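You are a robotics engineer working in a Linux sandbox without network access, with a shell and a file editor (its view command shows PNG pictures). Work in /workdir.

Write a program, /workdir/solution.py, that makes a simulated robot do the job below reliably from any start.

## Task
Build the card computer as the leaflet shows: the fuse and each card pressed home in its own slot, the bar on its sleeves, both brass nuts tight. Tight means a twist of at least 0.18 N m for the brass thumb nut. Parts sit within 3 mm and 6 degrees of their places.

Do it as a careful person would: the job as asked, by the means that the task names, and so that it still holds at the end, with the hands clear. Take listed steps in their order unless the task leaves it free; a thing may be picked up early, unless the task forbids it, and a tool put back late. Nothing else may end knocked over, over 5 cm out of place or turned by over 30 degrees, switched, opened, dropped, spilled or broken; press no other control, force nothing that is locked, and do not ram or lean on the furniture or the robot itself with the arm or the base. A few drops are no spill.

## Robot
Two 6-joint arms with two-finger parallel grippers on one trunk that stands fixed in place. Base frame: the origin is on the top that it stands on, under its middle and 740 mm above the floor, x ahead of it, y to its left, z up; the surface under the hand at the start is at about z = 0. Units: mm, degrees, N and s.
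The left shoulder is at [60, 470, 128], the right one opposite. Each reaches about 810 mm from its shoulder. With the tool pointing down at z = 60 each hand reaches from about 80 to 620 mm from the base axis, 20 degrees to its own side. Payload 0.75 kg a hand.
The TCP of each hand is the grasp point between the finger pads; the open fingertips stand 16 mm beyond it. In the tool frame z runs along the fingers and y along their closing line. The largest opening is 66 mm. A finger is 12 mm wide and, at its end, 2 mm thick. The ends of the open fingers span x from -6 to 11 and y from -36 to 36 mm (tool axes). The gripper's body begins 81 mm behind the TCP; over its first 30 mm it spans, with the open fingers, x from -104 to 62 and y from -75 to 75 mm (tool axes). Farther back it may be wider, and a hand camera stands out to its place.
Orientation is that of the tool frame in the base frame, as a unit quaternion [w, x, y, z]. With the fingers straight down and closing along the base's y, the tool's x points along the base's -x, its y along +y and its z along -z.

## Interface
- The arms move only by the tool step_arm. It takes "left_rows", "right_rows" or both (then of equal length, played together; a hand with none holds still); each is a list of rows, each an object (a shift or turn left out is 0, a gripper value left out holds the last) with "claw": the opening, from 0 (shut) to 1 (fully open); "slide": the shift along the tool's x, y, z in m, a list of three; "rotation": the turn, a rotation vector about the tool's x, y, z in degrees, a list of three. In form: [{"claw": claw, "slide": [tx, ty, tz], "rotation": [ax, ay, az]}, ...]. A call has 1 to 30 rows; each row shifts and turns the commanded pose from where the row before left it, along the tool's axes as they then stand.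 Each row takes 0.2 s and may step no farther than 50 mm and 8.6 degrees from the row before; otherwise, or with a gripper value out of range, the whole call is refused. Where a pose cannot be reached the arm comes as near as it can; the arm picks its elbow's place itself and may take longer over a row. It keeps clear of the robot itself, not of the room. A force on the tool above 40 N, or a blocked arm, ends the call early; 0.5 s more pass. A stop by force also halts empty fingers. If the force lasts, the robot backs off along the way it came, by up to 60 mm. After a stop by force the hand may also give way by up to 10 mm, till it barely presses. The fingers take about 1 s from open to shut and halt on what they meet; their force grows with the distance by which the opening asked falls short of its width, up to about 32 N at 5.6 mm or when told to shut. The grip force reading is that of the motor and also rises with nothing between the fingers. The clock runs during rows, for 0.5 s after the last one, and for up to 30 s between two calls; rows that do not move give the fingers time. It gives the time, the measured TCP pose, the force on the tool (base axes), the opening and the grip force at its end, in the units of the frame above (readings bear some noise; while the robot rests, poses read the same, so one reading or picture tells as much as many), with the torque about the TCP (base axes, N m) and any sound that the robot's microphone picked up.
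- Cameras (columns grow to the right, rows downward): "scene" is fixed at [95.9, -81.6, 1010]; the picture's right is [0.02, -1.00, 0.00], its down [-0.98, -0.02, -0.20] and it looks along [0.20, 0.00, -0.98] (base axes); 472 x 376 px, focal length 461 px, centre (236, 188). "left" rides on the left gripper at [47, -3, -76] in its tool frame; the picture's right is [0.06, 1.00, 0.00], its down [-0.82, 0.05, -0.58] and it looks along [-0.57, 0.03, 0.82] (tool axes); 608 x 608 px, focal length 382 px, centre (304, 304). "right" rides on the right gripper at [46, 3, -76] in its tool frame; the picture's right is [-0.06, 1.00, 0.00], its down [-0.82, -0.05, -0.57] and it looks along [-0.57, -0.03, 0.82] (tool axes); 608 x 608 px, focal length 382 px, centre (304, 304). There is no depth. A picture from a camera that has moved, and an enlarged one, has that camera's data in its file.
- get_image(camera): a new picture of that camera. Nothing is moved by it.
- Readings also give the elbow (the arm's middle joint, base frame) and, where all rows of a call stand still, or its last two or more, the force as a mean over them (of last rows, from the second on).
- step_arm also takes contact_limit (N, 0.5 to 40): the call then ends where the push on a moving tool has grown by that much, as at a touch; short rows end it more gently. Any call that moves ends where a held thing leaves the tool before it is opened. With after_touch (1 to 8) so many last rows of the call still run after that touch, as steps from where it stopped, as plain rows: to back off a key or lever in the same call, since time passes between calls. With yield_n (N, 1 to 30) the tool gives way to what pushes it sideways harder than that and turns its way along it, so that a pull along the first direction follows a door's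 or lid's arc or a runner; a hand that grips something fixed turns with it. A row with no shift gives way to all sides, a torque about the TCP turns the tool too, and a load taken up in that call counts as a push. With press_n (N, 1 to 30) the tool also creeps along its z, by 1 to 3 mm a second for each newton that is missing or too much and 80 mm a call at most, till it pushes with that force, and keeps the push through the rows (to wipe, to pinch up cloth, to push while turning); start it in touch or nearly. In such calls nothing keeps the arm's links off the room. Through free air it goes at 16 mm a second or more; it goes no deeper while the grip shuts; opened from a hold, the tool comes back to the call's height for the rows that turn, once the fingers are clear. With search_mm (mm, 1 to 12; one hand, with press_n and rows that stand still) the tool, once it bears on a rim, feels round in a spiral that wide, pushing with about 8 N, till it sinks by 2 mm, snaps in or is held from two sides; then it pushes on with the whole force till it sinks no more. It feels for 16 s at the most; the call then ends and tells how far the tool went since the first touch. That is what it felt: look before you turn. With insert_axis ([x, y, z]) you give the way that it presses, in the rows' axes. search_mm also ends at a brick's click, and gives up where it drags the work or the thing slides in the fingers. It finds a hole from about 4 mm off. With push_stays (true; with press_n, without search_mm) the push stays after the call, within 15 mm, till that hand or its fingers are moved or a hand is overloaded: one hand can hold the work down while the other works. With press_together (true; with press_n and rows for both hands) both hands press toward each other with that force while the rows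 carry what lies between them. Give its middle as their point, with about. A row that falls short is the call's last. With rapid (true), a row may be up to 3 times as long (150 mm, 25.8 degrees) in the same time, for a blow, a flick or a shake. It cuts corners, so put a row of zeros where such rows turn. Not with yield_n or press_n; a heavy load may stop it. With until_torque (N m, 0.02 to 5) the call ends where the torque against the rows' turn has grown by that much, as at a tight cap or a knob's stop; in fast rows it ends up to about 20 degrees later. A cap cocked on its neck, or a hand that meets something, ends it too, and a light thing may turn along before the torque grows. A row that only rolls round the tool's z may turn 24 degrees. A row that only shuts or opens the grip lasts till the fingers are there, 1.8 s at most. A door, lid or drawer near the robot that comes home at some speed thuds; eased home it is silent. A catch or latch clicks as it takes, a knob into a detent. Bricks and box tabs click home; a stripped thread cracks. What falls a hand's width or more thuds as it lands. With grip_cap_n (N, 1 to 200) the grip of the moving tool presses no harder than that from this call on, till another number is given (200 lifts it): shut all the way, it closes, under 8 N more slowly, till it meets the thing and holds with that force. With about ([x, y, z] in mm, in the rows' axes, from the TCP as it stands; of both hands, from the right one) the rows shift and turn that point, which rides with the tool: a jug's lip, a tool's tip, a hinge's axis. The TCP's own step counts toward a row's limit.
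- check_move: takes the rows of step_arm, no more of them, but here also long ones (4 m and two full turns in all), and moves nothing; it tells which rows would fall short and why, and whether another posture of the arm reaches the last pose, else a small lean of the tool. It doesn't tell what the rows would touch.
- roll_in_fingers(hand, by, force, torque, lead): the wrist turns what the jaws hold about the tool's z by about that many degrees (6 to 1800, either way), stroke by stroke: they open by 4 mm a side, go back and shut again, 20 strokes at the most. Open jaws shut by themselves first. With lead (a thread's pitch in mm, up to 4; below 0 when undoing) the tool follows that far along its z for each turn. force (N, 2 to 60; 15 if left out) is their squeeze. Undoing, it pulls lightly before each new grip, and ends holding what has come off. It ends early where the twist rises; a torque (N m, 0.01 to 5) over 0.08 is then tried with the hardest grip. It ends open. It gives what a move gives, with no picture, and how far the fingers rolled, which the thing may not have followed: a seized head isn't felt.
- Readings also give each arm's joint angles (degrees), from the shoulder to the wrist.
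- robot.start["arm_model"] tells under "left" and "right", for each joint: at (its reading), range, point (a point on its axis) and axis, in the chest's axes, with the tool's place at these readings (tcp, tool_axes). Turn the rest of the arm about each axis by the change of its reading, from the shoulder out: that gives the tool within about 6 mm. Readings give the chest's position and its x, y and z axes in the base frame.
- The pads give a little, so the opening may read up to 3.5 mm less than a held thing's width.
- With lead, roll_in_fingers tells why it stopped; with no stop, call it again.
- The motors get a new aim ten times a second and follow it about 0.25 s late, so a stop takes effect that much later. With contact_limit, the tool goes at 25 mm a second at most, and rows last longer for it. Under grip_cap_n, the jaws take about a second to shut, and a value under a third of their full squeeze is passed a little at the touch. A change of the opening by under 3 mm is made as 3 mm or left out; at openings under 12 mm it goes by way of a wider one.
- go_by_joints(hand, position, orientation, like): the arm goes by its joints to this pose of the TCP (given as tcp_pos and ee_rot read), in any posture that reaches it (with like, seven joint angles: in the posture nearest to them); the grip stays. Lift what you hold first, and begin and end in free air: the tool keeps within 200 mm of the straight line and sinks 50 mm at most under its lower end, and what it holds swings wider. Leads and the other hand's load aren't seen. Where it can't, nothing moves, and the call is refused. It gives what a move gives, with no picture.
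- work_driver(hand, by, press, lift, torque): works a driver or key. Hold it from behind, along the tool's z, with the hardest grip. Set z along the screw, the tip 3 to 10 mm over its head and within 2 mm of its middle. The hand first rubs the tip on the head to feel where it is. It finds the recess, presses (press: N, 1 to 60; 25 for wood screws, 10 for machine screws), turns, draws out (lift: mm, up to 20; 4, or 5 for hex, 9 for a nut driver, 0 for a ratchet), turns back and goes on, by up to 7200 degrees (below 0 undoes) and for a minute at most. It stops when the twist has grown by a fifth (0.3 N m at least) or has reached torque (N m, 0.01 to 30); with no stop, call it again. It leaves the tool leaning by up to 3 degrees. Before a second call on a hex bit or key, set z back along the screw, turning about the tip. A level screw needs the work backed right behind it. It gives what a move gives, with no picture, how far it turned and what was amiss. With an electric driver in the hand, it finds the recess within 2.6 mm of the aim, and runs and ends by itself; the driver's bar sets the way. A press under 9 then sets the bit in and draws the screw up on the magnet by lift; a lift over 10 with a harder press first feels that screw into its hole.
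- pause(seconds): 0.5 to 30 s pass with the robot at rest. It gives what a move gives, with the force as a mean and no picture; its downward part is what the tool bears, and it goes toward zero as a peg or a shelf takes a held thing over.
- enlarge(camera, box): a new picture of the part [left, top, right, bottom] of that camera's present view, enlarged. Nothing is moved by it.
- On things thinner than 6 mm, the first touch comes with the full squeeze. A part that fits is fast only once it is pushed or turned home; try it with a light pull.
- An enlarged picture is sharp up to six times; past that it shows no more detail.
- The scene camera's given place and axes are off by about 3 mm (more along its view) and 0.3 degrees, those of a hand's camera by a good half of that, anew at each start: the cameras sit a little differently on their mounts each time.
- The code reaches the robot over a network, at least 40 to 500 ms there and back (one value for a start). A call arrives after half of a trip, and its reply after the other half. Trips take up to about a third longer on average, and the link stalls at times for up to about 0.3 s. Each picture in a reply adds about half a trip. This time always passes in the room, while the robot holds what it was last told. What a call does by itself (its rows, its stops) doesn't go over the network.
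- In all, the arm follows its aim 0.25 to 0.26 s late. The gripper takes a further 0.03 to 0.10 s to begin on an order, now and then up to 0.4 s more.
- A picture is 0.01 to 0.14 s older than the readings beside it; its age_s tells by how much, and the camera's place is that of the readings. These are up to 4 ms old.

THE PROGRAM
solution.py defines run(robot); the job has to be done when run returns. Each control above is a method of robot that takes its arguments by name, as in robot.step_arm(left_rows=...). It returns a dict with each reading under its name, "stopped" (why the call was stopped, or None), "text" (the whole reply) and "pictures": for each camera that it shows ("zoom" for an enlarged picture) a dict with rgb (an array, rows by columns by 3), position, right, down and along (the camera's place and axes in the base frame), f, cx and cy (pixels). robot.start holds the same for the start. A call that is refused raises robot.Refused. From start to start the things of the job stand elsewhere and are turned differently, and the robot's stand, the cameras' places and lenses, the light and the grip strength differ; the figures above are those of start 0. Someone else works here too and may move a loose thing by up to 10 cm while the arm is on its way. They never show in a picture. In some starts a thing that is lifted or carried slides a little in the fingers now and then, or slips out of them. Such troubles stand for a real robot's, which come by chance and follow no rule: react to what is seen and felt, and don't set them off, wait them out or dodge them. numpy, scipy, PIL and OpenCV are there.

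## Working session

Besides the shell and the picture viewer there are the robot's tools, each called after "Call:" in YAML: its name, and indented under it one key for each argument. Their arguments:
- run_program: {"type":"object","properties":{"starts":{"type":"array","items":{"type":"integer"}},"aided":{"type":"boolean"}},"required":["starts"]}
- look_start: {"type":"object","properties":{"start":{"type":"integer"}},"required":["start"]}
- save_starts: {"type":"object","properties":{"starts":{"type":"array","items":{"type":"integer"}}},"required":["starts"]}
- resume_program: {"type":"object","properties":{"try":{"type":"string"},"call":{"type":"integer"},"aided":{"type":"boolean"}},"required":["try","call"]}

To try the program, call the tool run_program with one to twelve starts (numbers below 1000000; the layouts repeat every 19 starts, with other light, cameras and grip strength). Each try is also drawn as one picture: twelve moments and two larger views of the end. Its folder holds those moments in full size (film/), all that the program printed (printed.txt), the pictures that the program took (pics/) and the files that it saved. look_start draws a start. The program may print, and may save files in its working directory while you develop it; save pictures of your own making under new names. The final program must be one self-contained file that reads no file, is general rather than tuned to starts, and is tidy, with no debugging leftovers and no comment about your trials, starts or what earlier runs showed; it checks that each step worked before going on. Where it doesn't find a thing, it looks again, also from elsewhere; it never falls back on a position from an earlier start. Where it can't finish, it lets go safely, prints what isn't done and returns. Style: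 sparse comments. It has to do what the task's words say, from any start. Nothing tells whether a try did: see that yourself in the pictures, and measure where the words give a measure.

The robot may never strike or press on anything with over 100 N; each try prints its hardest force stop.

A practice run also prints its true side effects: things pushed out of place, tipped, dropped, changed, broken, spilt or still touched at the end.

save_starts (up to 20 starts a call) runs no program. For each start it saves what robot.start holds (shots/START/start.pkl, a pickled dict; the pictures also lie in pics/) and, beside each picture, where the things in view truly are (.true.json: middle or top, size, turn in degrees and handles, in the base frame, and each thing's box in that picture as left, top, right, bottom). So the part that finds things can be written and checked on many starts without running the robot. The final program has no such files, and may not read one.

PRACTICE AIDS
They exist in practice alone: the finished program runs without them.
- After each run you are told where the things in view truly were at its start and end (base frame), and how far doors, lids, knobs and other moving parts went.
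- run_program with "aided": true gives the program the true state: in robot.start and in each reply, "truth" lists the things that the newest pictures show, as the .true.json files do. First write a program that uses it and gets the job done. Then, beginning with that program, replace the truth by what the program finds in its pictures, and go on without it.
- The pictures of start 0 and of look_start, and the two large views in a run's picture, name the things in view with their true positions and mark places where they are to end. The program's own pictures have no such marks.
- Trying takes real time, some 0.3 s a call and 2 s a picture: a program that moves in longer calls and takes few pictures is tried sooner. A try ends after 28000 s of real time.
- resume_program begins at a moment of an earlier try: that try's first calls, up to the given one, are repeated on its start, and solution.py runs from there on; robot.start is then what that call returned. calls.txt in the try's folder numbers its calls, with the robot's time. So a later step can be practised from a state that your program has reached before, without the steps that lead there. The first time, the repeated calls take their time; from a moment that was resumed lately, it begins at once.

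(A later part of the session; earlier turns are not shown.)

View /tmp/m.jpg

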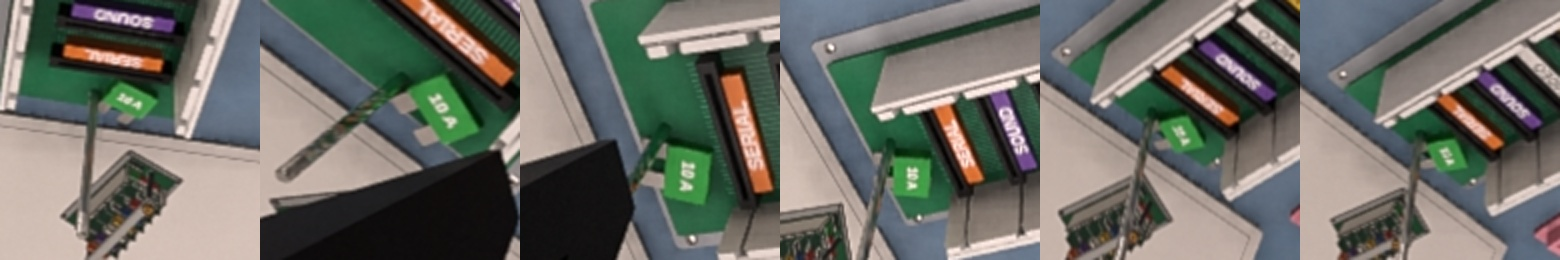

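```bash
cd /workdir; wc -l src/*; cat src/a_geom.py src/b_parts.py
```

```text
  166 src/a_geom.py
  204 src/b_parts.py
  244 src/c_vision.py
  359 src/d_arm.py
  138 src/e_bench.py
  506 src/f_job.py
 1617 total
"""Builds the card computer: cards, fuse, sleeves, bar and nuts, in the leaflet's order.

All poses are 4x4 matrices in the frame of the computer's base plate (mm, degrees): x runs from the
processor slot to the serial slot and z = 0 is the bench. The hand cameras are located by fitting
edge models to their pictures, and the same fits keep correcting the arms' readings.
"""
import collections
import contextlib
import functools
import itertools

import cv2
import numpy as np
from numpy.linalg import inv, norm
from scipy.linalg import block_diag
from scipy.spatial import ConvexHull
from scipy.spatial.transform import Rotation

UP = np.array([0.0, 0.0, 1.0])


class Trouble(Exception):
    pass


# ---------------------------------------------------------------- poses

def frame(x=0.0, y=0.0, z=0.0, rx=0.0, ry=0.0, rz=0.0):
    T = np.eye(4)
    T[:3, :3] = cv2.Rodrigues(np.radians([rx, ry, rz]))[0]
    T[:3, 3] = x, y, z
    return T


def with_axes(point, axes):
    T = frame(*point)
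    T[:3, :3] = Rotation.from_matrix(np.transpose(axes)).as_matrix()
    return T


def turn_of(R):
    return Rotation.from_matrix(R[:3, :3]).as_rotvec(degrees=True)


def gap(A, B):
    """Shift and turn that take pose A to pose B."""
    return np.r_[B[:3, 3] - A[:3, 3], turn_of(B[:3, :3] @ A[:3, :3].T)]


def moved(T, change):
    out = frame(0, 0, 0, *np.r_[change, 0, 0, 0][3:6]) @ T
    out[:3, 3] = T[:3, 3] + change[:3]
    return out


def raised(T, dz):
    return moved(T, [0, 0, dz])


def line(start, end, step, turn=6.0):
    change = gap(start, end)
    count = int(max(1, np.ceil(norm(change[:3]) / step), np.ceil(norm(change[3:]) / turn)))
    return [moved(start, change * (i + 1) / count) for i in range(count)]


def apply(T, points):
    return np.asarray(points, float) @ T[:3, :3].T + T[:3, 3]


def near(A, B, points, within):
    """Whether the poses agree at the points, within so much sideways, in height and in angle."""
    miss = apply(B, points) - apply(A, points)
    return all(np.less([norm(miss[:, :2], axis=1).max(), abs(miss[:, 2]).max(), norm(gap(A, B)[3:])], within))


def heading(T):
    return np.degrees(np.arctan2(T[1, 0], T[0, 0]))


def lean(T):
    return np.degrees(np.arccos(np.clip(T[2, 2], -1, 1)))


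def unit(v):
    return v / (norm(v, axis=-1, keepdims=True) + 1e-12)


def angle_about(axis, a, b):
    return np.degrees(np.arctan2(np.linalg.det([axis, a, b]), a @ b - (a @ axis) * (b @ axis)))


def hand_pose(point, yaw, tilt=0.0):
    """Fingers down, camera facing yaw; a tilt swings the fingers forward about their closing line."""
    return frame(*point, rz=yaw) @ frame(ry=180) @ frame(ry=-tilt)


# ---------------------------------------------------------------- solid models

class Piece:
    """A convex solid of one colour. Edges of a plain piece are not looked for."""

    def __init__(self, points, colour, plain=False):
        self.points = np.array(points, float)
        self.colour = colour
        hull = ConvexHull(self.points)
        faces = hull.equations
        self.triangles = self.points[hull.simplices]
        self.planes = np.unique(faces.round(4) + 0.0, axis=0)
        self.edges = []
        for i, around in enumerate([] if plain else hull.neighbors):
            for k, j in enumerate(around):
                if j > i and faces[i, :3] @ faces[j, :3] < 0.9999:
                    ends = self.points[np.delete(hull.simplices[i], k)]
                    self.edges.append(np.vstack([ends, faces[i, :3], faces[j, :3]]))

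    def surface(self, spacing):
        points = []
        for corners in self.triangles:
            n = int(norm(corners - np.roll(corners, 1, 0), axis=1).max() / spacing * 1.3) + 1
            points.append(np.array([(i, j, n - i - j) for i in range(n + 1) for j in range(n + 1 - i)]) / n @ corners)
        points = np.vstack([self.points] + points)
        return np.vstack([self.points, points[np.unique((points / spacing).round(), axis=0, return_index=True)[1]]])


def box(xs, ys, zs, colour, plain=False):
    return Piece(list(itertools.product(xs, ys, zs)), colour, plain)


def bevelled(xs, ys, zs, bevel, colour):
    corners = box(xs, ys, zs, colour, True).points
    inward = bevel * np.sign(corners.mean(0) - corners)
    return Piece(np.vstack([corners + inward * (1 - axis) for axis in np.eye(3)]), colour)


def cylinder(x, y, radius, zs, colour, plain=False, sides=24):
    a = np.linspace(0, 2 * np.pi, sides, endpoint=False)
    r = radius * 2 / (1 + np.cos(np.pi / sides))
    return Piece([(x + r * np.cos(t), y + r * np.sin(t), z) for t in a for z in zs], colour, plain)


class Shape:
    def __init__(self, pieces):
        self.pieces = pieces
        self.points = np.vstack([p.points for p in pieces])
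        self.planes = np.vstack([p.planes for p in pieces]).astype(np.float32)
        counts = [len(p.planes) for p in pieces]
        self.first = np.cumsum([0] + counts[:-1])
        self.owner = np.repeat(np.arange(len(pieces)), counts)
        self.colours = np.array([p.colour for p in pieces], float)
        self.edges = np.array([e for p in pieces for e in p.edges]).reshape(-1, 4, 3)

    def cast(self, pose, origin, rays):
        """Distance to the solid along each ray, and the shaded colour there."""
        back = inv(pose)
        slope = (rays @ back[:3, :3].T).astype(np.float32) @ self.planes[:, :3].T
        slope[np.abs(slope) < 1e-7] = 1e-7
        t = -(self.planes @ np.r_[apply(back, origin), 1]).astype(np.float32) / slope
        entering = np.where(slope < 0, t, -np.inf)
        enter = np.maximum.reduceat(entering, self.first, axis=1)
        leave = np.minimum.reduceat(np.where(slope > 0, t, np.inf), self.first, axis=1)
        enter[(enter > leave) | (enter < 0)] = np.inf
        piece = enter.argmin(1)
        face = np.where(self.owner == piece[:, None], entering, -np.inf).argmax(1)
        shade = 0.62 + 0.38 * (self.planes[face, :3] @ pose[2, :3])
        return enter.min(1), self.colours[piece] * shade[:, None]


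# ---------------------------------------------------------------- the parts

BENCH, STEEL, GREEN, DARK, CREAM = (101, 120, 135), (180, 182, 184), (35, 100, 60), (42, 41, 41), (205, 203, 190)
BRASS, FUSE_GREEN = (205, 155, 35), (40, 150, 50)
BACKDROPS = np.array([BENCH, (100, 55, 68), (235, 232, 222)])
CARD_COLOURS = {"processor": (190, 50, 50), "memory": (45, 85, 160), "program": (180, 140, 30),
                "video": (205, 203, 190), "sound": (100, 60, 155), "serial": (220, 115, 40)}
SLOT_X = {name: 32.0 * (i - 2.5) for i, name in enumerate(CARD_COLOURS)}
ROD_X, ROD_TOP, BOARD_TOP, GUIDE_TOP = 112.0, 109.5, 9.5, 52.0
SOCKET = np.array([-112.05, -42.1, 26.2])
TWIST = 0.32        # N m as read: the 0.18 asked for, the wrist's friction and a margin

# Hue, saturation and value ranges, after white balance on the bench.
TINTS = {"bench": ((188, 222), (0.13, 0.42), (45, 200)), "pink": ((325, 372), (0.18, 0.62), (45, 256)),
         "processor": ((350, 372), (0.55, 1), (70, 256)), "memory": ((208, 232), (0.46, 1), (60, 256)),
         "program": ((34, 62), (0.42, 1), (70, 256)), "video": ((0, 360), (0, 0.2), (135, 256)),
         "sound": ((252, 292), (0.3, 1), (55, 256)), "serial": ((13, 32), (0.52, 1), (80, 256)),
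         "brass": ((30, 70), (0.16, 1), (70, 256)), "fuse": ((100, 140), (0.35, 1), (85, 256)),
         "steel": ((0, 360), (0, 0.15), (85, 256)), "black": ((0, 360), (0, 1), (0, 48))}


def board_pieces():
    pieces = [box((-131.6, 131.6), (-71.6, 71.6), (0, 3), STEEL), box((-126, 126), (-60.1, 60.1), (7.9, BOARD_TOP), GREEN),
              box(SOCKET[0] + np.array([-5.9, 5.9]), SOCKET[1] + np.array([-16.8, 16.8]), (BOARD_TOP, SOCKET[2]), DARK)]
    for name, x in SLOT_X.items():
        pieces += [box((x - 4.85, x + 4.85), (-31.5, 42.2), (BOARD_TOP, 20.6), DARK),
                   box((x - 13.3, x - 4.85), (-23.8, 33.9), (BOARD_TOP, 20), CARD_COLOURS[name])]
    slots = list(SLOT_X.values())
    for s in (-1, 1):
        pieces.append(box((-92, 92), (51.5 * s, 55.1 * s), (BOARD_TOP, GUIDE_TOP), CREAM))
        pieces += [box((x - 1.1, x + 1.1), (46.7 * s, 51.5 * s), (BOARD_TOP, GUIDE_TOP - 5), (70, 70, 65), True) for x in slots]
        for a, b in zip([-93.1] + slots, slots + [93.1]):
            top = [(a + (3.1 if a > -90 else 1.1), GUIDE_TOP), (b - (3.1 if b < 90 else 1.1), GUIDE_TOP)]
            outline = top + [(x, z) for x in (a + 1.1, b - 1.1) for z in (BOARD_TOP, GUIDE_TOP - 4)]
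            pieces.append(Piece([(x, y * s, z) for x, z in outline for y in (46.5, 51.5)], CREAM))
        pieces.append(cylinder(ROD_X * s, 0, 3, (BOARD_TOP, ROD_TOP), (130, 135, 130), True, 8))
    return pieces


def both_fingers(points, width):
    return [np.array(points) * [1, s, 1] + [0, s * width / 2, 0] for s in (-1, 1)]


def finger_outline(width):
    """The fingers as their own camera sees them, with only their three sharp outlines as edges."""
    corners = [(-1.6, 0, 15.75), (7.55, 0, 15.75), (-21.75, 5.6, -40), (7.55, 4.65, 15.75), (15.05, 19.1, -20),
               (15.05, 3.6, -20), (-21.75, 27, -40), (-1.6, 4.65, 15.75)]
    fingers = both_fingers(corners, width)
    shape = Shape([Piece(p, DARK, True) for p in fingers])
    shape.edges = np.array([[p[a], p[b], (0.6, 0, -0.8), (-0.6, 0, 0.8)] for p in fingers for a, b in ((0, 1), (0, 2), (3, 4))])
    return shape


def finger_blind(width):
    """A generous hull of both fingers."""
    blade = [(x, y, 17) for x in (-2.5, 9) for y in (-0.8, 5)] + [(17, 3, -20), (17, 22, -20), (-30, 6, -60), (-30, 36, -60)]
    knuckle = [(x, y, z) for x, z in ((17, -20), (25, -28), (29, -42), (20, -66), (-30, -66)) for y in (5, 40)]
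    return Shape([Piece(p, DARK, True) for part in (blade, knuckle) for p in both_fingers(part, width)])


def hand_pieces(width):
    """Hulls of the fingers, their rail, the two cameras and the wrist."""
    blade = [(x, y, 15.75) for x in (-1.6, 7.6) for y in (0, 2.5)] + [(x, y, -20) for x in (-15, 16) for y in (3, 17)]
    knuckle = [(x, y, z) for xs, ys, z in (((-15, 16), (3, 17), -20), ((-28, 31), (4, 27), -48), ((-29, 30), (4, 28), -81))
               for x in xs for y in ys]
    rail = [(x * i, y * j, z) for x, y in ((22, 76), (35, 42)) for i in (-1, 1) for j in (-1, 1) for z in (-81, -108)]
    return ([Piece(p, DARK, True) for part in (blade, knuckle) for p in both_fingers(part, width)]
            + [Piece(rail, DARK, True), box((20, 63), (-11, 11), (-101, -78), DARK, True),
               box((-119, -35), (-24, 24), (-145, -93), DARK, True), box((-42, 42), (-42, 42), (-240, -108), DARK, True)])


class Grip:
    """A way to hold a part: the point between the fingertips, the hand's direction, and the width there."""

    def __init__(self, point, yaw, tilt, width=0.0, room=0.0, cost=0.0, pad=(3, 0, 11), axes=np.eye(4)):
        self.pose = axes @ hand_pose(point, yaw, tilt) @ inv(frame(*pad))
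        self.width, self.opening, self.cost = width, width + room, cost


def upright_grips(height, yaws, tilts, width, room):
    """Grips from above. The camera sees best when the fingers are swung back a little."""
    return [Grip((0, 0, height), yaw, tilt, width, room, abs(tilt + 10) / 25 + max(tilt, 0) / 12) for yaw in yaws for tilt in tilts]


def flat_grips(points, yaws, tilts, width, room, cost=0.0):
    """Grips on a part that lies on either face. A point is x, y and the fingertips' depth below the part's middle."""
    return [Grip((x, y, 6.6 * np.cos(np.radians(abs(tilt) - 45)) - depth), yaw, tilt, width, room, cost + abs(tilt) / 60,
                 axes=frame(rz=face) @ frame(ry=90)) for face in (0, 180) for x, y, depth in points for yaw in yaws for tilt in tilts]


def pushes(point, yaws):
    """Ways to press on a point with the shut fingers."""
    return [Grip(point, yaw, tilt, cost=abs(tilt) / 8, pad=(3 + 4.6 * np.sign(tilt), 0, 15.75)) for yaw in yaws for tilt in range(-40, 41, 5)]


class Part:
    """Something to be fitted. Its frame is at its foot, and its first piece is the one that its tint shows.

    entry is the height over its place at which it first meets it, and catch the one from which it may be let go.
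    """

    twins = [frame()]           # turns that leave it the same
    spread = [6, 6, 1.2, 0.3, 1, 6]
    play = [0.3, 0.3, 4, 0.2, 0.2, 0.1]     # how its pose may vary, once it is in its place
    tips = [(0, 0, 0)]          # what has to meet its place
    pull = 15.0                 # lift that frees it from its holder
    feel, firm = 8.0, 8.0       # the push with which it seeks its place, and the one once it is well in
    sway = 0.0                  # how much it matters that the other camera sees it swing in the fingers
    least = 0.7                 # share of its edges that a picture has to show
    span = 170.0
    awkward = np.inf            # cost of a grip from which it pays to set the part down elsewhere first
    home = 2.2                  # height over its place that counts as there
    spares = []                 # ways in which it may be set down on the bare bench
    presses, moves = [], 0

    def __init__(self, name, tint, pieces, goal):
        self.name, self.tint, self.shape, self.goal = name, tint, Shape(pieces), goal
        self.centre, self.tip = pieces[0].points.mean(0), np.mean(self.tips, axis=0)
        self.focus = (self.centre + self.tip) / 2
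        self.surface = np.vstack([piece.surface(6) for piece in pieces])
        self.pose = self.held = self.plan = None
        self.done, self.failed = False, []

    def place(self):
        return apply(self.pose, self.centre)

    def height(self):
        return self.pose[2, 3] - self.goal[2, 3]

    def entered(self):
        """Whether it is in line with its place and partly or wholly in."""
        return any(near(self.pose, self.goal @ twin, self.tips, (3.5, self.entry, 12)) for twin in self.twins)

    def in_hand(self):
        return self.held is not None and self.plan.arm.width() > self.plan.grip.width - 5


class Card(Part):
    pull, entry, catch, feel, firm, least, span = 45.0, 30.5, 9.0, 10.0, 22.0, 0.5, 240.0
    tips, play = [(0, -50, 8), (0, 50, 8)], [0.7, 1, 4, 1.5, 1, 0.5]
    restings = [[frame(z=6, rz=a) @ frame(ry=-2) for a in range(-90, 90, 10)]]
    grips = upright_grips(66, (-90, 90), range(-40, 46, 5), 12, 11)
    presses = pushes((0, 3, 76), (-90, 90))

    def __init__(self, name):
        pieces = [bevelled((-6, 6), (-25, 25), (58, 76), 1.3, CARD_COLOURS[name]), box((-0.8, 0.8), (-50, 50), (8, 61.8), GREEN),
                  box((-0.8, 0.8), (-25, 34), (0, 8), (150, 115, 40))]
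        super().__init__(f"{name} card", name, pieces, frame(SLOT_X[name], 0, 13.8))


class Fuse(Part):
    entry, catch, feel, firm, awkward = 12.2, 9.5, 10.0, 22.0, 10.0
    tips, play = [(0, -8.5, -12), (0, 8.5, -12)], [0.7, 0.7, 4, 1.5, 1.5, 0.7]
    twins = [frame(), frame(rz=180)]
    restings = [[frame(z=z, rz=a) @ frame(ry=90) for a in range(0, 360, 15)] for z in (4.4, 4.4 + BOARD_TOP)]
    spread, spares = [5, 5, 5, 9, 9, 9], restings[0]
    grips = (flat_grips([(-11, 0, 3.2)], (0, 180), range(-55, 56, 5), 29, 12)
             + flat_grips([(-4.3, y, 3.2) for y in (-8.5, 8.5)], (-90, 90), range(-30, 41, 10), 33, 12, 1.0))
    presses = pushes((0, 0, 20.8), range(0, 360, 90))

    def __init__(self):
        pieces = [box((-4.1, 4.1), (-14.5, 14.5), (0, 20.8), FUSE_GREEN)]
        pieces += [box((-0.4, 0.4), (4.5 * s, 12.4 * s), (-12.1, 0), STEEL) for s in (-1, 1)]
        super().__init__("fuse", "fuse", pieces, frame(*SOCKET))


class Sleeve(Part):
    pull, entry, catch, feel, firm, sway, awkward = 32.0, 100.0, 45.0, 6.0, 14.0, 4.0, 26.0
    twins = [frame(rz=a) for a in range(0, 360, 15)]
    restings, spares = [[frame(z=6)]], [frame()]
    spread = [6, 6, 1.2, 0.5, 0.5, 0.01]
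    grips = upright_grips(66, range(0, 360, 15), range(-50, 61, 10), 14, 18)

    def __init__(self, x):
        pieces = [cylinder(0, 0, 6.7, (0, 81), (25, 25, 25)), cylinder(0, 0, 6.65, (80.9, 81.03), (80, 80, 80), True),
                  cylinder(0, 0, 3.5, (81, 81.06), (10, 10, 10), sides=10)]
        super().__init__("sleeve", "black", pieces, frame(x, 0, BOARD_TOP))


class Bar(Part):
    entry, catch, feel, span = 19.0, 8.0, 6.0, 220.0
    tips = [(-ROD_X, 0, 0), (ROD_X, 0, 0)]
    twins = [frame(), frame(rz=180)]
    restings = [[frame(z=14, rz=a) for a in range(-90, 90, 2)]]
    spread = [12, 6, 1.5, 0.5, 0.3, 4]
    grips = upright_grips(4.5, (0, 180), range(-20, 31, 10), 20, 16)

    def __init__(self):
        pieces = [box((-124, 124), (-10, 10), (0, 8), STEEL)] + [cylinder(x, 0, 3.3, (7.9, 8.02), DARK, sides=10) for x in (-ROD_X, ROD_X)]
        super().__init__("bar", "steel", pieces, frame(0, 0, BOARD_TOP + 81))


class Nut(Part):
    entry, catch, feel, firm, awkward = 11.0, 10.0, 5.0, 6.0, 16.0
    twins = [frame(rz=a) for a in range(0, 360, 15)]
    restings, spares = [[frame()]], [frame()]
    spread = [6, 6, 1.2, 0.5, 0.5, 0.01]
    grips = [Grip((0, 0, 9), yaw, 0, 24.6, 16, pad=(0, 0, 10)) for yaw in range(0, 360, 15)]

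    def __init__(self, x):
        pieces = [cylinder(0, 0, 11.9, (5, 13), BRASS), cylinder(0, 0, 6.5, (0, 5), BRASS, True, 12),
                  cylinder(0, 0, 3.1, (12.9, 13.03), DARK, sides=10)]
        super().__init__("nut", "brass", pieces, frame(x, 0, BOARD_TOP + 89))
```

```bash
cd /workdir; cat src/c_vision.py
```

```text
# ---------------------------------------------------------------- fitting models to pictures

class View:
    """A picture, the camera's pose, and the solids that hide part of it."""

    def __init__(self, picture, pose, blinds=(), gains=1.0):
        self.rgb = np.clip(picture["rgb"] * gains, 0, 255).astype(np.uint8)
        self.tones = cv2.GaussianBlur(16 * np.sqrt(self.rgb.astype(np.float32)), (0, 0), 0.9)
        self.f = picture["f"]
        self.centre = np.array([picture["cx"], picture["cy"]]) - 0.5
        self.size = np.array(self.rgb.shape[1::-1])
        self.pose = pose
        self.blinds = list(blinds)

    def project(self, points):
        local = apply(inv(self.pose), points)
        depth = np.maximum(local[..., 2], 1e-3)
        return local[..., :2] / depth[..., None] * self.f + self.centre, depth

    def rays(self, pixels):
        flat = (pixels - self.centre) / self.f
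        return unit(np.c_[flat, np.ones(len(flat))]) @ self.pose[:3, :3].T

    def shows(self, points, margin=4):
        pixels, depth = self.project(points)
        inside = (depth > 15) & (pixels > margin).all(1) & (pixels < self.size - margin).all(1)
        for shape, place in self.blinds:
            sight = apply(inv(self.pose), points[inside])
            hit = shape.cast(place, np.zeros(3), unit(sight))[0]
            inside[inside] = hit > norm(sight, axis=1)
        return inside

    def render(self, scene, pixels):
        rays = self.rays(pixels)
        distance = np.full(len(rays), np.inf)
        colour = np.tile(np.array(BENCH, float), (len(rays), 1))
        for shape, pose in scene:
            d, c = shape.cast(pose, self.pose[:3, 3], rays)
            nearer = d < distance
            distance[nearer], colour[nearer] = d[nearer], c[nearer]
        return distance, colour

    def sample(self, image, pixels):
        pixels = pixels.astype(np.float32)
        return cv2.remap(image, pixels[..., 0], pixels[..., 1], cv2.INTER_LINEAR, borderMode=cv2.BORDER_REPLICATE)

    def mask(self, tint):
        return tinted(self.rgb, *TINTS[tint])

    def blobs(self, tint):
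        """Convex outlines of the patches of a tint."""
        mask, found = self.mask(tint), []
        for closing, opening in ((3, 1), (3, 5), (11, 3)):
            patches = cv2.morphologyEx(mask, cv2.MORPH_CLOSE, np.ones((closing, closing)))
            patches = cv2.morphologyEx(patches, cv2.MORPH_OPEN, np.ones((opening, opening)))
            contours = cv2.findContours(patches, cv2.RETR_LIST, cv2.CHAIN_APPROX_SIMPLE)[0]
            hulls = [outline(c[:, 0]) for c in contours if cv2.contourArea(c, True) < -25]
            found += [h for h in hulls if all(overlap(h, other) < 0.8 for other in found)]
        return found

    def at_height(self, pixel, z):
        ray = self.rays(np.array([pixel]))[0]
        return self.pose[:3, 3] + ray * (z - self.pose[2, 3]) / min(ray[2], -0.05)


def tinted(rgb, hues, saturations, values):
    hue, saturation, value = cv2.split(cv2.cvtColor(cv2.GaussianBlur(rgb, (0, 0), 0.7).astype(np.float32), cv2.COLOR_RGB2HSV))
    return (((hue - hues[0]) % 360 <= hues[1] - hues[0]) & (saturation >= saturations[0]) & (saturation <= saturations[1])
            & (value >= values[0]) & (value <= values[1])).astype(np.uint8)


def white_balance(pictures):
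    """Channel gains that give the bench its usual colour."""
    bench = np.vstack([p["rgb"][tinted(p["rgb"], (180, 235), (0.1, 0.5), (60, 220)) > 0] for p in pictures])
    return BENCH / np.median(bench, axis=0) if len(bench) > 5000 else np.ones(3)


def outline(pixels):
    return cv2.convexHull(np.float32(pixels))[:, 0]


def middle(hull):
    m = cv2.moments(hull)
    return np.array([m["m10"], m["m01"]]) / m["m00"] if m["m00"] > 1 else hull.mean(0)


def overlap(a, b):
    both = max(cv2.intersectConvexConvex(a, b)[0], 0)
    return both / max(cv2.contourArea(a) + cv2.contourArea(b) - both, both, 1)


def expected_edges(view, shape, pose, scene):
    """Points on the model's visible edges, with the colour steps that each may show."""
    eye = view.pose[:3, 3]
    a, b = apply(pose, shape.edges[:, 0]), apply(pose, shape.edges[:, 1])
    normals = shape.edges[:, 2:] @ pose[:3, :3].T
    facing = (normals * (eye - a)[:, None]).sum(2) > 0
    crease = (normals[:, 0] * normals[:, 1]).sum(1) < 0.6
    usable = np.where(crease, facing.any(1), facing[:, 0] != facing[:, 1])
    span = norm(np.cross(b - a, unit(eye - a)), axis=1) * view.f / norm(eye - (a + b) / 2, axis=1)
    count = np.where(usable, np.minimum(np.round(span / 6 + 0.25), 40), 0).astype(int)
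    edge = np.repeat(np.arange(len(a)), count)
    rank = np.arange(len(edge)) - np.repeat(np.cumsum(count) - count, count)
    along = 0.05 + 0.9 * (rank + 0.5) / count[edge]
    points = a[edge] + (b - a)[edge] * along[:, None]
    keep = view.shows(points)
    edge, along, points = edge[keep], along[keep], points[keep]
    pixels = view.project(points)[0]
    tangent = unit(view.project(points + 0.1 * unit(b - a)[edge])[0] - pixels)
    across = tangent[:, ::-1] * [-1, 1]
    distance, colour = view.render([(shape, pose)] + scene, np.vstack([pixels + 1.2 * across, pixels - 1.2 * across]))
    tones = 16 * np.sqrt(np.where(np.isinf(distance)[:, None, None], BACKDROPS, colour[:, None])).reshape(2, -1, len(BACKDROPS), 3)
    own = norm(points - eye, axis=1)
    step = tones[0] - tones[1]
    step[points[:, 2] < 85, 2] = 0      # only raised things are seen against the leaflet
    keep = (distance.reshape(2, -1).min(0) > own - 2.5 - 0.015 * own) & (norm(step[:, 0], axis=1) > 24)
    return edge[keep], along[keep], points[keep], across[keep], unit(step[keep])


def edge_candidates(view, points, across, step, reach):
    """Offsets (px) and strengths of the best matching steps across each expected edge."""
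    pixels, depth = view.project(points)
    limit = np.maximum(reach * view.f / depth, 2.5)
    half = min(int(limit.max()) + 3, 120)
    offsets = np.arange(-half, half + 1.0)
    line = pixels[:, None] + across[:, None] * offsets[:, None]
    side = across[:, None, ::-1] * [1.5, -1.5]
    profile = sum(view.sample(view.tones, line + k * side) for k in (-1, 0, 1)) / 3
    change = (profile[:, 2:] - profile[:, :-2]) / 2
    response = (change @ step.transpose(0, 2, 1)).max(2)
    left, mid, right = response[:, :-2], response[:, 1:-1], response[:, 2:]
    likeness = mid / (norm(change[:, 1:-1], axis=2) + 1e-6)
    peak = (mid >= left) & (mid > right) & (mid > 2.5) & (np.abs(offsets[2:-2]) < limit[:, None])
    strength = np.where(peak, likeness ** 2 * mid / (np.abs(mid) + 10), 0)
    exact = offsets[2:-2] + np.where(peak, 0.5 * (left - right) / np.minimum(left - 2 * mid + right, -1e-6), 0)
    best = np.argsort(-strength, axis=1)[:, :5]
    return np.take_along_axis(exact, best, 1), np.take_along_axis(strength, best, 1)


SCATTERED = np.random.default_rng(0).normal(size=(500, 10)) * np.linspace(0.3, 1.4, 500)[:, None]


class Fit:
    def __init__(self, pose, score=0.0, count=0, information=None):
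        self.pose, self.score, self.count, self.information = pose, score, count, information


def fit_model(shape, guess, views, scene, spread, pivot=None, reach=6.0):
    """Moves the model from the guess until its edges lie on those in the pictures.

    spread is the guess's standard deviation along and about the axes of the pivot, or its covariance.
    Two views may each be shifted a little to agree. The score is the share of the expected edges that were found.
    """
    pivot = guess if pivot is None else pivot
    spread = spread if np.ndim(spread) == 2 else np.diag(np.square(np.array(spread, float)))
    prior = inv(block_diag(spread, np.eye(2 * len(views)) * (0.3 if len(views) > 1 else 1e-6)))
    x = np.zeros(len(prior))

    def posed(state, k=None):
        pose = pivot @ frame(*state[:6]) @ inv(pivot) @ guess
        return pose if k is None else moved(pose, views[k].pose[:3, :2] @ state[6 + 2 * k:8 + 2 * k])

    stages = [reach] + [r for r in (7.0, 3.0, 1.5) if r < 0.8 * reach] + [1.2]
    for stage, radius in enumerate(stages):
        rows = []
        for k, view in enumerate(views):
            pose = posed(x, k)
            edge, _, points, across, step = expected_edges(view, shape, pose, scene)
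            if len(edge) < 3:
                continue
            pixels, depth = view.project(points)
            shifted = [view.project(apply(posed(x + d, k) @ inv(pose), points))[0] for d in 0.01 * np.eye(len(x))]
            slope = np.stack([((s - pixels) * across).sum(1) / 0.01 for s in shifted], 1)
            found, strength = edge_candidates(view, points, across, step, radius)
            scale = depth / view.f
            weight = 1 / ((0.6 * scale) ** 2 + (0.12 ** 2 + (0.35 * scale) ** 2) * np.bincount(edge)[edge])
            rows.append((slope * scale[:, None], found * scale[:, None], strength, scale, weight))
        if sum(len(r[0]) for r in rows) < 12:
            return Fit(guess)
        J, found, strength, scale, weight = (np.concatenate(c) for c in zip(*rows))

        def support(dx, blur):
            miss = found - (J @ dx)[:, None]
            return strength * np.exp(-0.5 * (miss / np.maximum(blur, 0.8 * scale)[:, None]) ** 2)

        def merit(dx, blur):
            return support(dx, blur).max(1) @ np.sqrt(weight) * np.exp(-0.01 * (x + dx) @ prior @ (x + dx))

        def refined(dx):
            for blur in np.geomspace(radius / 4, radius / 9, 6):
                share = support(dx, blur)
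                share /= share.sum(1, keepdims=True) + 0.08
                information = J.T @ (J * (share.sum(1) * weight)[:, None])
                dx = np.linalg.solve(information + prior, J.T @ ((share * found).sum(1) * weight) - prior @ x)
            return dx, information

        starts = [np.zeros(len(x))]
        if stage == 0:
            starts += sorted(SCATTERED[:, :len(x)] @ np.linalg.cholesky(inv(prior)).T, key=lambda d: -merit(d, radius / 7))[:12]
        dx, information = max(map(refined, starts), key=lambda r: merit(r[0], radius / 12))
        x = x + dx
    close = np.abs(found - (J @ dx)[:, None]) < np.maximum(0.45, 1.3 * scale)[:, None]
    return Fit(posed(x), (close & (strength > 0.15)).any(1).mean(), len(J), information[:6, :6])


def board_guesses(view):
    """Poses of the board, the likeliest first, from pairs of its coloured slot labels."""
    labels = [(np.array([x - 9, 5, 20]), [view.at_height(middle(b), 20) for b in view.blobs(name)])
              for name, x in SLOT_X.items() if name != "video"]
    guesses = []
    for (a, seen_a), (b, seen_b) in itertools.combinations([l for l in labels if l[1]], 2):
        for p, q in itertools.product(seen_a, seen_b):
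            scale = norm(q - p) / norm(b - a)
            if norm(b - a) > 60 and 0.8 < scale < 1.25:
                T = frame(*(p + q) / 2, rz=np.degrees(np.arctan2(*(q - p)[1::-1])))
                misses = [norm(seen - apply(T, scale * (c - (a + b) / 2)), axis=1).min() for c, seen in labels if seen]
                guesses.append((np.exp(-np.square(misses) / 100).sum(), T @ frame(*-(a + b) / 2)))
    best = [T for votes, T in sorted(guesses, key=lambda g: -g[0])[:2] if votes > 2.6]
    return [T @ frame(y=y) for T in best for y in (0, -18, 18)]


def part_guesses(part, view, scene):
    """Resting poses in which the part would cover a patch of its tint that the scene doesn't account for."""
    guesses, body = [], part.shape.pieces[0].points
    for blob in view.blobs(part.tint):
        centre, area, trials = middle(blob), cv2.contourArea(blob), []
        if tinted(view.render(scene, centre[None])[1][None], *TINTS[part.tint]).any():
            continue
        for restings in part.restings:
            for resting in restings:
                own = apply(resting, body.mean(0))
                pose = moved(resting, view.at_height(centre, own[2]) - own)
                hull = outline(view.project(apply(pose, body))[0])
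                if resting is restings[0] and not 0.15 < area / max(cv2.contourArea(hull), 1) < 4:
                    break
                trials.append((overlap(hull, blob), pose))
        trials.sort(key=lambda t: -t[0])
        kept = []
        for match, pose in trials:
            if match > max(0.4, 0.75 * trials[0][0]) and all(norm(gap(pose, T)[3:]) > 50 for _, T in kept):
                kept.append((match, pose))
        guesses += kept
    return guesses
```

```bash
cd /workdir; cat src/d_arm.py
```

```text
# ---------------------------------------------------------------- the arms

class Link:
    """The connection to the robot, with its latest readings."""

    def __init__(self, robot):
        self.robot = robot
        self.state = dict(robot.start)
        self.start_pictures = robot.start["pictures"]

    def call(self, control, **arguments):
        try:
            reply = getattr(self.robot, control)(**arguments)
        except self.robot.Refused as refusal:
            raise Trouble(f"{control} was refused: {refusal}") from None
        self.state.update(reply)
        return reply

    def picture(self, camera, window=None):
        if window is None:
            return self.call("get_image", camera=camera)["pictures"][camera]
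        return self.call("enlarge", camera=camera, box=window)["pictures"]["zoom"]


def camera_pose(picture):
    return with_axes(picture["position"], [picture[k] for k in ("right", "down", "along")])


class Kinematics:
    """One arm's geometry. A Kalman filter learns how its readings err: joint offsets, sag, base and camera mount."""

    PRIOR = np.r_[1, 1, 1, 2.5, 2.5, 3, 2, 2.5, 4, 4, 20, 20, 4, 0.5, 0.5, 3, 0.2, 0.2, 0.3, 0.2, 0.2, 0.2]
    SCATTER = np.diag(np.square([0.3, 0.3, 0.3, 0.07, 0.07, 0.07]))

    def __init__(self, state, side):
        model = state["arm_model"][side]
        self.used = [i for i, axis in enumerate(model["axis"]) if norm(axis) > 0.5]
        chest = with_axes(state["chest position"], state["chest axes"])
        self.zero = np.array(model["at"])[self.used]
        self.limits = np.array(model["range"])[self.used]
        self.pivots = apply(chest, np.array(model["point"])[self.used])
        self.axes = unit(np.array(model["axis"])[self.used]) @ chest[:3, :3].T
        self.rest = chest @ with_axes(model["tcp"], model["tool_axes"])
        self.wrist = apply(inv(self.rest), self.pivots[4])
        self.world = np.eye(4)
        self.errors = np.zeros(len(self.PRIOR))
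        self.doubt = np.diag(np.square(self.PRIOR))

    def chain(self, q):
        """Tool pose, and the point and direction of each joint, in the robot's base frame."""
        T, points, axes = np.eye(4), [], []
        for point, axis, angle in zip(self.pivots, self.axes, q - self.zero):
            points.append(T[:3, :3] @ point + T[:3, 3])
            axes.append(T[:3, :3] @ axis)
            joint = frame(0, 0, 0, *(axis * angle))
            joint[:3, 3] = point - joint[:3, :3] @ point
            T = T @ joint
        return T @ self.rest, np.array(points), np.array(axes)

    def solve(self, pose):
        """Joint angles for a pose in the base frame, elbow up and wrist bent down; None when out of reach."""
        axes, shoulder = self.axes, self.pivots[1]
        upper, fore = self.pivots[2] - shoulder, self.pivots[4] - self.pivots[2]
        wrist = apply(pose, self.wrist) - shoulder
        cosine = (wrist @ wrist - upper @ upper - fore @ fore) / (2 * norm(upper) * norm(fore))
        if abs(cosine) > 1:
            return None
        q = np.zeros(6)

        def turned(*joints):
            return np.linalg.multi_dot([np.eye(3)] + [frame(0, 0, 0, *(axes[j] * q[j]))[:3, :3] for j in joints])

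        q[0] = angle_about(axes[0], np.cross(axes[1], UP), wrist)
        q[2] = np.degrees(np.arccos(cosine)) - angle_about(axes[2], upper, fore)
        q[1] = angle_about(axes[1], upper + turned(2) @ fore, wrist @ turned(0))
        left = turned(0, 1, 2).T @ pose[:3, :3] @ self.rest[:3, :3].T
        pointing = left @ self.rest[:3, 2]
        q[3] = angle_about(axes[3], self.rest[:3, 2], pointing)
        q[4] = angle_about(axes[4], self.rest[:3, 2], pointing @ turned(3))
        q[5] = angle_about(axes[5], axes[4], left @ axes[4] @ turned(3, 4))
        return (q + self.zero + 180) % 360 - 180

    def loads(self, q):
        """The weight's leverage on each joint."""
        T, points, axes = self.chain(q)
        masses = np.array([points[1] + points[2], points[2] + points[4], 1.2 * points[4] + 0.8 * T[:3, 3]]) / 2
        load = [(masses[first:] - points[j]).sum(0) @ [axes[j, 1], -axes[j, 0], 0] for j, first in ((1, 0), (2, 1), (3, 2), (4, 2))]
        return np.r_[0, load, 0] / 1200

    def give(self, q, errors):
        """How far each joint truly stands from its reading."""
        return errors[:6] + np.r_[0, errors[6:10], 0] * self.loads(q)

    def command(self, q):
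        """The joint angles to ask for, as the shoulder comes to rest below its command."""
        return q - [0, 2.3, 0, 0, 0, 0] * (self.loads(q) - self.loads(self.zero))

    def base(self, errors):
        return self.world @ frame(*self.pivots[0]) @ frame(*errors[10:16]) @ frame(*-self.pivots[0])

    def corrected(self, q, reading, errors):
        bent = self.chain(q + self.give(q, errors))[0]
        return self.base(errors) @ bent @ inv(self.chain(q)[0]) @ reading @ frame(*errors[16:])

    def posture(self, target):
        """The joint readings that put the tool at the target; None when out of reach."""
        q = self.solve(inv(self.base(self.errors)) @ target @ inv(frame(*self.errors[16:])))
        if q is None:
            return None
        q = q - self.give(q - self.give(q, self.errors), self.errors)
        return q if (q > self.limits[:, 0] + 3).all() and (q < self.limits[:, 1] - 3).all() else None

    def predict(self, q):
        return self.base(self.errors) @ self.chain(q + self.give(q, self.errors))[0] @ frame(*self.errors[16:])

    def strain(self, target):
        """A cost that grows as the arm nears a stretched or folded elbow, a straight wrist, a joint's limit or its own base."""
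        q = self.posture(target)
        if q is None:
            return np.inf
        room, folded = np.minimum(q - self.limits[:, 0], self.limits[:, 1] - q), max(0, q[2] - 130)
        if (q[2] < 26 or q[4] < 15 or room.min() < 7 or folded > (32 if abs(q[5]) < 10 else 17)
                or norm(apply(inv(self.world), target[:3, 3]) - self.pivots[0]) < 150):
            return np.inf
        return ((max(0, 60 - q[2]) / 15) ** 2 + (max(0, 40 - q[4]) / 15) ** 2 + (folded / 10) ** 2
                + np.maximum(0, 2.5 - room / 8).sum() + abs(q[5]) * (1 + folded / 4) / 300)

    def uncertainty(self, q, reading):
        """Sensitivity of the tool's pose (in its own axes) to the errors, and its covariance."""
        back = inv(self.corrected(q, reading, self.errors))
        trials = self.errors + 0.01 * np.eye(len(self.errors))
        H = np.array([gap(np.eye(4), back @ self.corrected(q, reading, e)) / 0.01 for e in trials]).T
        return H, H @ self.doubt @ H.T + self.SCATTER

    def learn(self, H, covariance, change, information):
        gain = self.doubt @ H.T @ inv(covariance)
        self.errors = self.errors + gain @ change
        self.doubt = self.doubt - gain @ (covariance - inv(inv(covariance) + information)) @ gain.T


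class Arm(Kinematics):
    SLACK = np.array([1.0, 1.5, 1.2, 1.4, 0.7, 0.8])        # a move of each joint that overcomes its friction
    COMPLIANCE = np.array([0.25, 0.21, 0.19, 0.8, 0.31, 2.0])       # degrees for each N m

    def __init__(self, link, side):
        super().__init__(link.state, side)
        self.link, self.side = link, side
        self.mount = inv(self.rest) @ camera_pose(link.state["pictures"][side])
        self.gains = white_balance([link.state["pictures"][side]])
        self.aim = self.reading()
        self.parked, self.anchor = False, None
        self.settled, self.slack, self.lag = np.zeros((3, 6))

    def value(self, name):
        return self.link.state[f"{self.side}_{name}"]

    def joints(self):
        return np.array(self.value("joint angles"))[self.used]

    def width(self):
        return self.value("gripper_width")

    def reading(self):
        T = frame(*self.value("tcp_pos"))
        T[:3, :3] = Rotation.from_quat(np.roll(self.value("ee_rot"), -1)).as_matrix()
        return T

    def tool(self):
        return self.corrected(self.joints(), self.reading(), self.errors)

    def trail(self):
        """How far each joint stands behind its command."""
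        asked, reached = self.solve(self.aim), self.solve(self.reading())
        if asked is None or reached is None:
            raise Trouble(f"the {self.side} arm is at the end of its reach")
        return asked - reached

    def find_fingers(self, picture):
        """Corrects the camera's mount by where it sees the fingers."""
        fit = fit_model(finger_outline(self.width()), np.eye(4), [View(picture, self.mount)], [],
                        [2, 2, 3, 0.15, 0.15, 0.15], self.mount, 5)
        if fit.score > 0.8:
            self.mount = inv(fit.pose) @ self.mount
        return fit.score > 0.8

    def view(self, picture):
        """The picture with its camera's pose: the one last located, if the arm has not moved since."""
        still = self.anchor is not None and norm(gap(self.anchor[0], self.reading())) < 0.15
        view = View(picture, self.anchor[1] if still else self.tool() @ self.mount, [(finger_blind(self.width()), inv(self.mount))], self.gains)
        view.located = still
        return view

    def locate(self, view, landmark, scene):
        """Corrects the view, and later readings, by where the picture shows the fixed landmark."""
        H, covariance = self.uncertainty(self.joints(), self.reading())
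        tool = view.pose @ inv(self.mount)
        lever = apply(inv(tool), np.zeros(3))
        spread = np.c_[np.eye(3), np.radians(np.cross(np.eye(3), lever)).T]
        reach = np.clip(3 * np.sqrt(np.trace(spread @ covariance @ spread.T)), 2.5, 30)
        fit = fit_model(landmark, np.eye(4), [view], scene, covariance, tool, reach)
        change = gap(np.eye(4), inv(tool) @ inv(fit.pose) @ tool)
        if fit.score < 0.62 or fit.count < 60 or change @ inv(covariance) @ change > 60:
            return False
        self.learn(H, covariance, change, fit.information)
        view.pose, view.located = inv(fit.pose) @ view.pose, True
        self.anchor = self.reading(), view.pose
        return True

    def find_board(self, picture, board):
        """Makes the board's frame this arm's world, if the picture shows it."""
        view = self.view(picture)
        for guess in board_guesses(view):
            fit = fit_model(board, guess, [view], [], [15, 15, 20, 5, 5, 5], reach=16)
            if fit.score > 0.68 and fit.count > 150:
                eye = inv(fit.pose) @ view.pose
                turn = frame(rz=-heading(fit.pose))
                self.world = frame(*(eye[:2, 3] - (turn @ view.pose)[:2, 3])) @ turn
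                H, covariance = self.uncertainty(self.joints(), self.reading())
                self.learn(H, covariance, gap(np.eye(4), inv(self.tool()) @ eye @ inv(self.mount)), inv(100 * self.SCATTER))
                return True
        return False

    def step(self, rows, end, **options):
        """Plays rows that take the command to the end pose. Returns why they stopped or fell short, if they did."""
        reply = self.link.call("step_arm", **{f"{self.side}_rows": rows}, **options)
        stopped = reply["stopped"] or ("out of reach" if "out of reach" in reply["text"] else None)
        self.aim = self.reading() if stopped else end
        if stopped and not reply["stopped"]:
            with contextlib.suppress(Trouble):      # sets the command to where the arm stands, as a stop does
                self.link.call("go_by_joints", hand=self.side, position=self.value("tcp_pos"), orientation=self.value("ee_rot"),
                               like=self.value("joint angles"))
        return stopped

    def claw(self, opening):
        self.step([{"claw": float(np.clip(opening / 66, 0, 1))}, {}], self.aim)

    def roll(self, to, rate, **options):
        """Turns the last joint to this angle. Returns why it stopped early, if it did."""
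        by = to - self.solve(self.aim)[5]
        count, lag = int(abs(by) / rate) + 1, gap(self.reading(), self.aim)
        stopped = self.step([{"rotation": [0, 0, by / count]}] * count + [{}], self.aim @ frame(rz=by), **options)
        if stopped:
            self.play([moved(self.aim, lag[:3])])
        return stopped

    def twist(self, last):
        """Turns the last joint on toward this angle, and slowly once it meets resistance. Returns whether it met the full twist."""
        for _ in range(4):
            if self.joints()[5] > last - 8 or not self.roll(last, 12, until_torque=0.2):
                break
            twists = [0.0]
            while self.joints()[5] < last - 3 and len(twists) < 22 and self.width() > 20:
                self.roll(self.solve(self.aim)[5] + np.clip(20 * (TWIST - twists[-1]), 0.8, 3), 12)
                twists.append(self.value("wrist_torque")[2])
                if min(twists[-2:]) > TWIST:
                    return True
        return False

    def play(self, poses):
        """Commands a list of poses (as read). Returns why it stopped early, if it did."""
        poses = [T for a, b in zip([self.aim] + poses, poses) for T in line(a, b, 40, 8)]
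        for first in range(0, len(poses), 28):
            chunk = poses[first:first + 28]
            steps = [inv(a) @ b for a, b in zip([self.aim] + chunk, chunk)]
            stopped = self.step([{"slide": (s[:3, 3] / 1000).tolist(), "rotation": turn_of(s).tolist()} for s in steps] + [{}], chunk[-1])
            if stopped:
                return stopped
        return None

    def nudged(self, change):
        """The present command, shifted and turned in world axes."""
        return moved(self.aim, (np.reshape(np.r_[change, 0, 0, 0][:6], (2, 3)) @ self.world[:3, :3]).ravel())

    def shift(self, change, step=12.0):
        return self.play(line(self.aim, self.nudged(change), step))

    def swing(self, postures):
        stopped = self.play([self.chain(q)[0] for q in postures])
        if stopped:
            raise Trouble(f"the {self.side} arm was stopped on its way ({stopped})")

    def settle(self, target, within, tries, tips=((0, 0, 0),)):
        """Steers to the target. Every try comes in from above and from the same side, so that the joints lag alike."""
        q, above = self.posture(target), self.posture(raised(target, 12))
        if q is None or above is None:
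            raise Trouble(f"the {self.side} arm cannot reach its target")
        known = np.abs(q - self.settled).max() < 5
        if not known:
            way = np.where(np.abs(above - q) > 0.3, np.sign(above - q), [1, -1, -1, 1, 1, 1])
            self.slack = way * np.maximum(np.abs(above - q), self.SLACK)
            self.lag = self.trail() + 0.7 * (above - q)
        self.settled = q
        for attempt in range(tries):
            self.swing([q + self.lag + k * self.slack for k in (0.5, 1, 1, 0.66, 0.33, 0.13, 0)])
            self.lag += (self.trail() - self.lag) * (0.8 if known or attempt else 1)
            if near(self.tool(), target, tips, within):
                return True
        return False

    def lift(self, height, step=7.0):
        """Goes straight up. The joints first take up their slack, or the tool would start off sideways."""
        start, q, above = self.tool(), self.solve(self.aim), self.solve(raised(self.aim, 10))
        if q is not None and above is not None:
            self.swing([q + 0.7 * self.SLACK * np.clip((above - q) / 0.3, -1, 1)])
        for count in range(int(height / step) + 6):
            miss = gap(self.tool(), raised(start, height))
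            if miss[2] < 3 or self.shift(np.r_[0.7 * miss[:2], min(step + 2 * count, miss[2] + 1)], 4.0):
                break

    def force(self):
        return self.value("wrist_force")[2]

    def yielding(self):
        """How far the tool shifts and turns, in world axes, for each newton that pushes it straight up."""
        T, points, axes = self.chain(self.joints())
        jacobian = np.r_[np.radians(np.cross(axes, T[:3, 3] - points)).T, axes.T]
        give = jacobian @ (self.COMPLIANCE * np.degrees(jacobian[2]) / 1000)
        return (give.reshape(2, 3) @ self.world[:3, :3].T).ravel()

    def lower(self, target, tips=((0, 0, 0),), feel=8.0, entry=np.inf, firm=(0.0, 0.0)):
        """Goes straight down to the target, slowly at the entry's height. It stops where the push stays at feel or, below the
        first figure of firm, reaches the second. The command allows for the joints' give, so that the push is straight.
        Ends eased off, and returns the height that was left."""
        idle, free, sunk = self.force(), self.reading()[2, 3] - self.aim[2, 3], 0.0
        stalls, left, guided, skew = 0, np.inf, False, np.zeros(6)
        for count in range(90):
            misses, push = apply(target, tips) - apply(self.tool(), tips), self.force() - idle
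            miss, give, behind = misses.mean(0), self.yielding(), self.reading()[2, 3] - self.aim[2, 3]
            limit, patience = (min(firm[1], 35 - idle), 0) if -miss[2] < firm[0] else (feel, 2)
            stalls = stalls + 1 if push > limit - 1.5 and left + miss[2] < 0.5 else 0
            left, touching = -miss[2], push > 3.5
            free = free if touching else behind
            sunk = behind - free
            if left < 0.5 or stalls > patience:
                break
            if left < entry - 8 < np.inf and not guided:
                target, guided = moved(target, np.r_[-np.clip(miss[:2], -1.3, 1.3), 0]), True
                continue
            change = np.zeros(6)
            if touching:
                change[2] = -give[2] * np.clip(0.8 * (limit + 1 - push), 0, 4)
                sunk -= change[2]
            else:
                drop = min(4 + count, 7, max(0.9 * left, 1))
                if left > entry - 3:
                    astray = norm(misses[:, :2], axis=1).max() > 0.8 and left > entry
                    drop = min(drop, np.clip((left - entry) / 2, 0.8, 4) if astray else max(3, left - entry - 3))
                change = np.r_[0.65 * np.clip(miss[:2], -1.5, 1.5), -drop, 0.4 * np.clip(gap(self.tool(), target)[3:], -1, 1)]
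                change[:3] -= np.cross(np.radians(change[3:]), self.tool()[:3, :3] @ np.mean(tips, axis=0))
                change[[0, 1, 3, 4, 5]] *= 0.5 if guided else 1
            wanted = -sunk * give / give[2] * [1, 1, 0, 1, 1, 1]
            if self.shift(change + wanted - skew, 3.0):
                return left
            skew = wanted
        if sunk > 1:
            self.shift(np.r_[0, 0, sunk, 0, 0, 0] - skew, 8.0)
        return left
```

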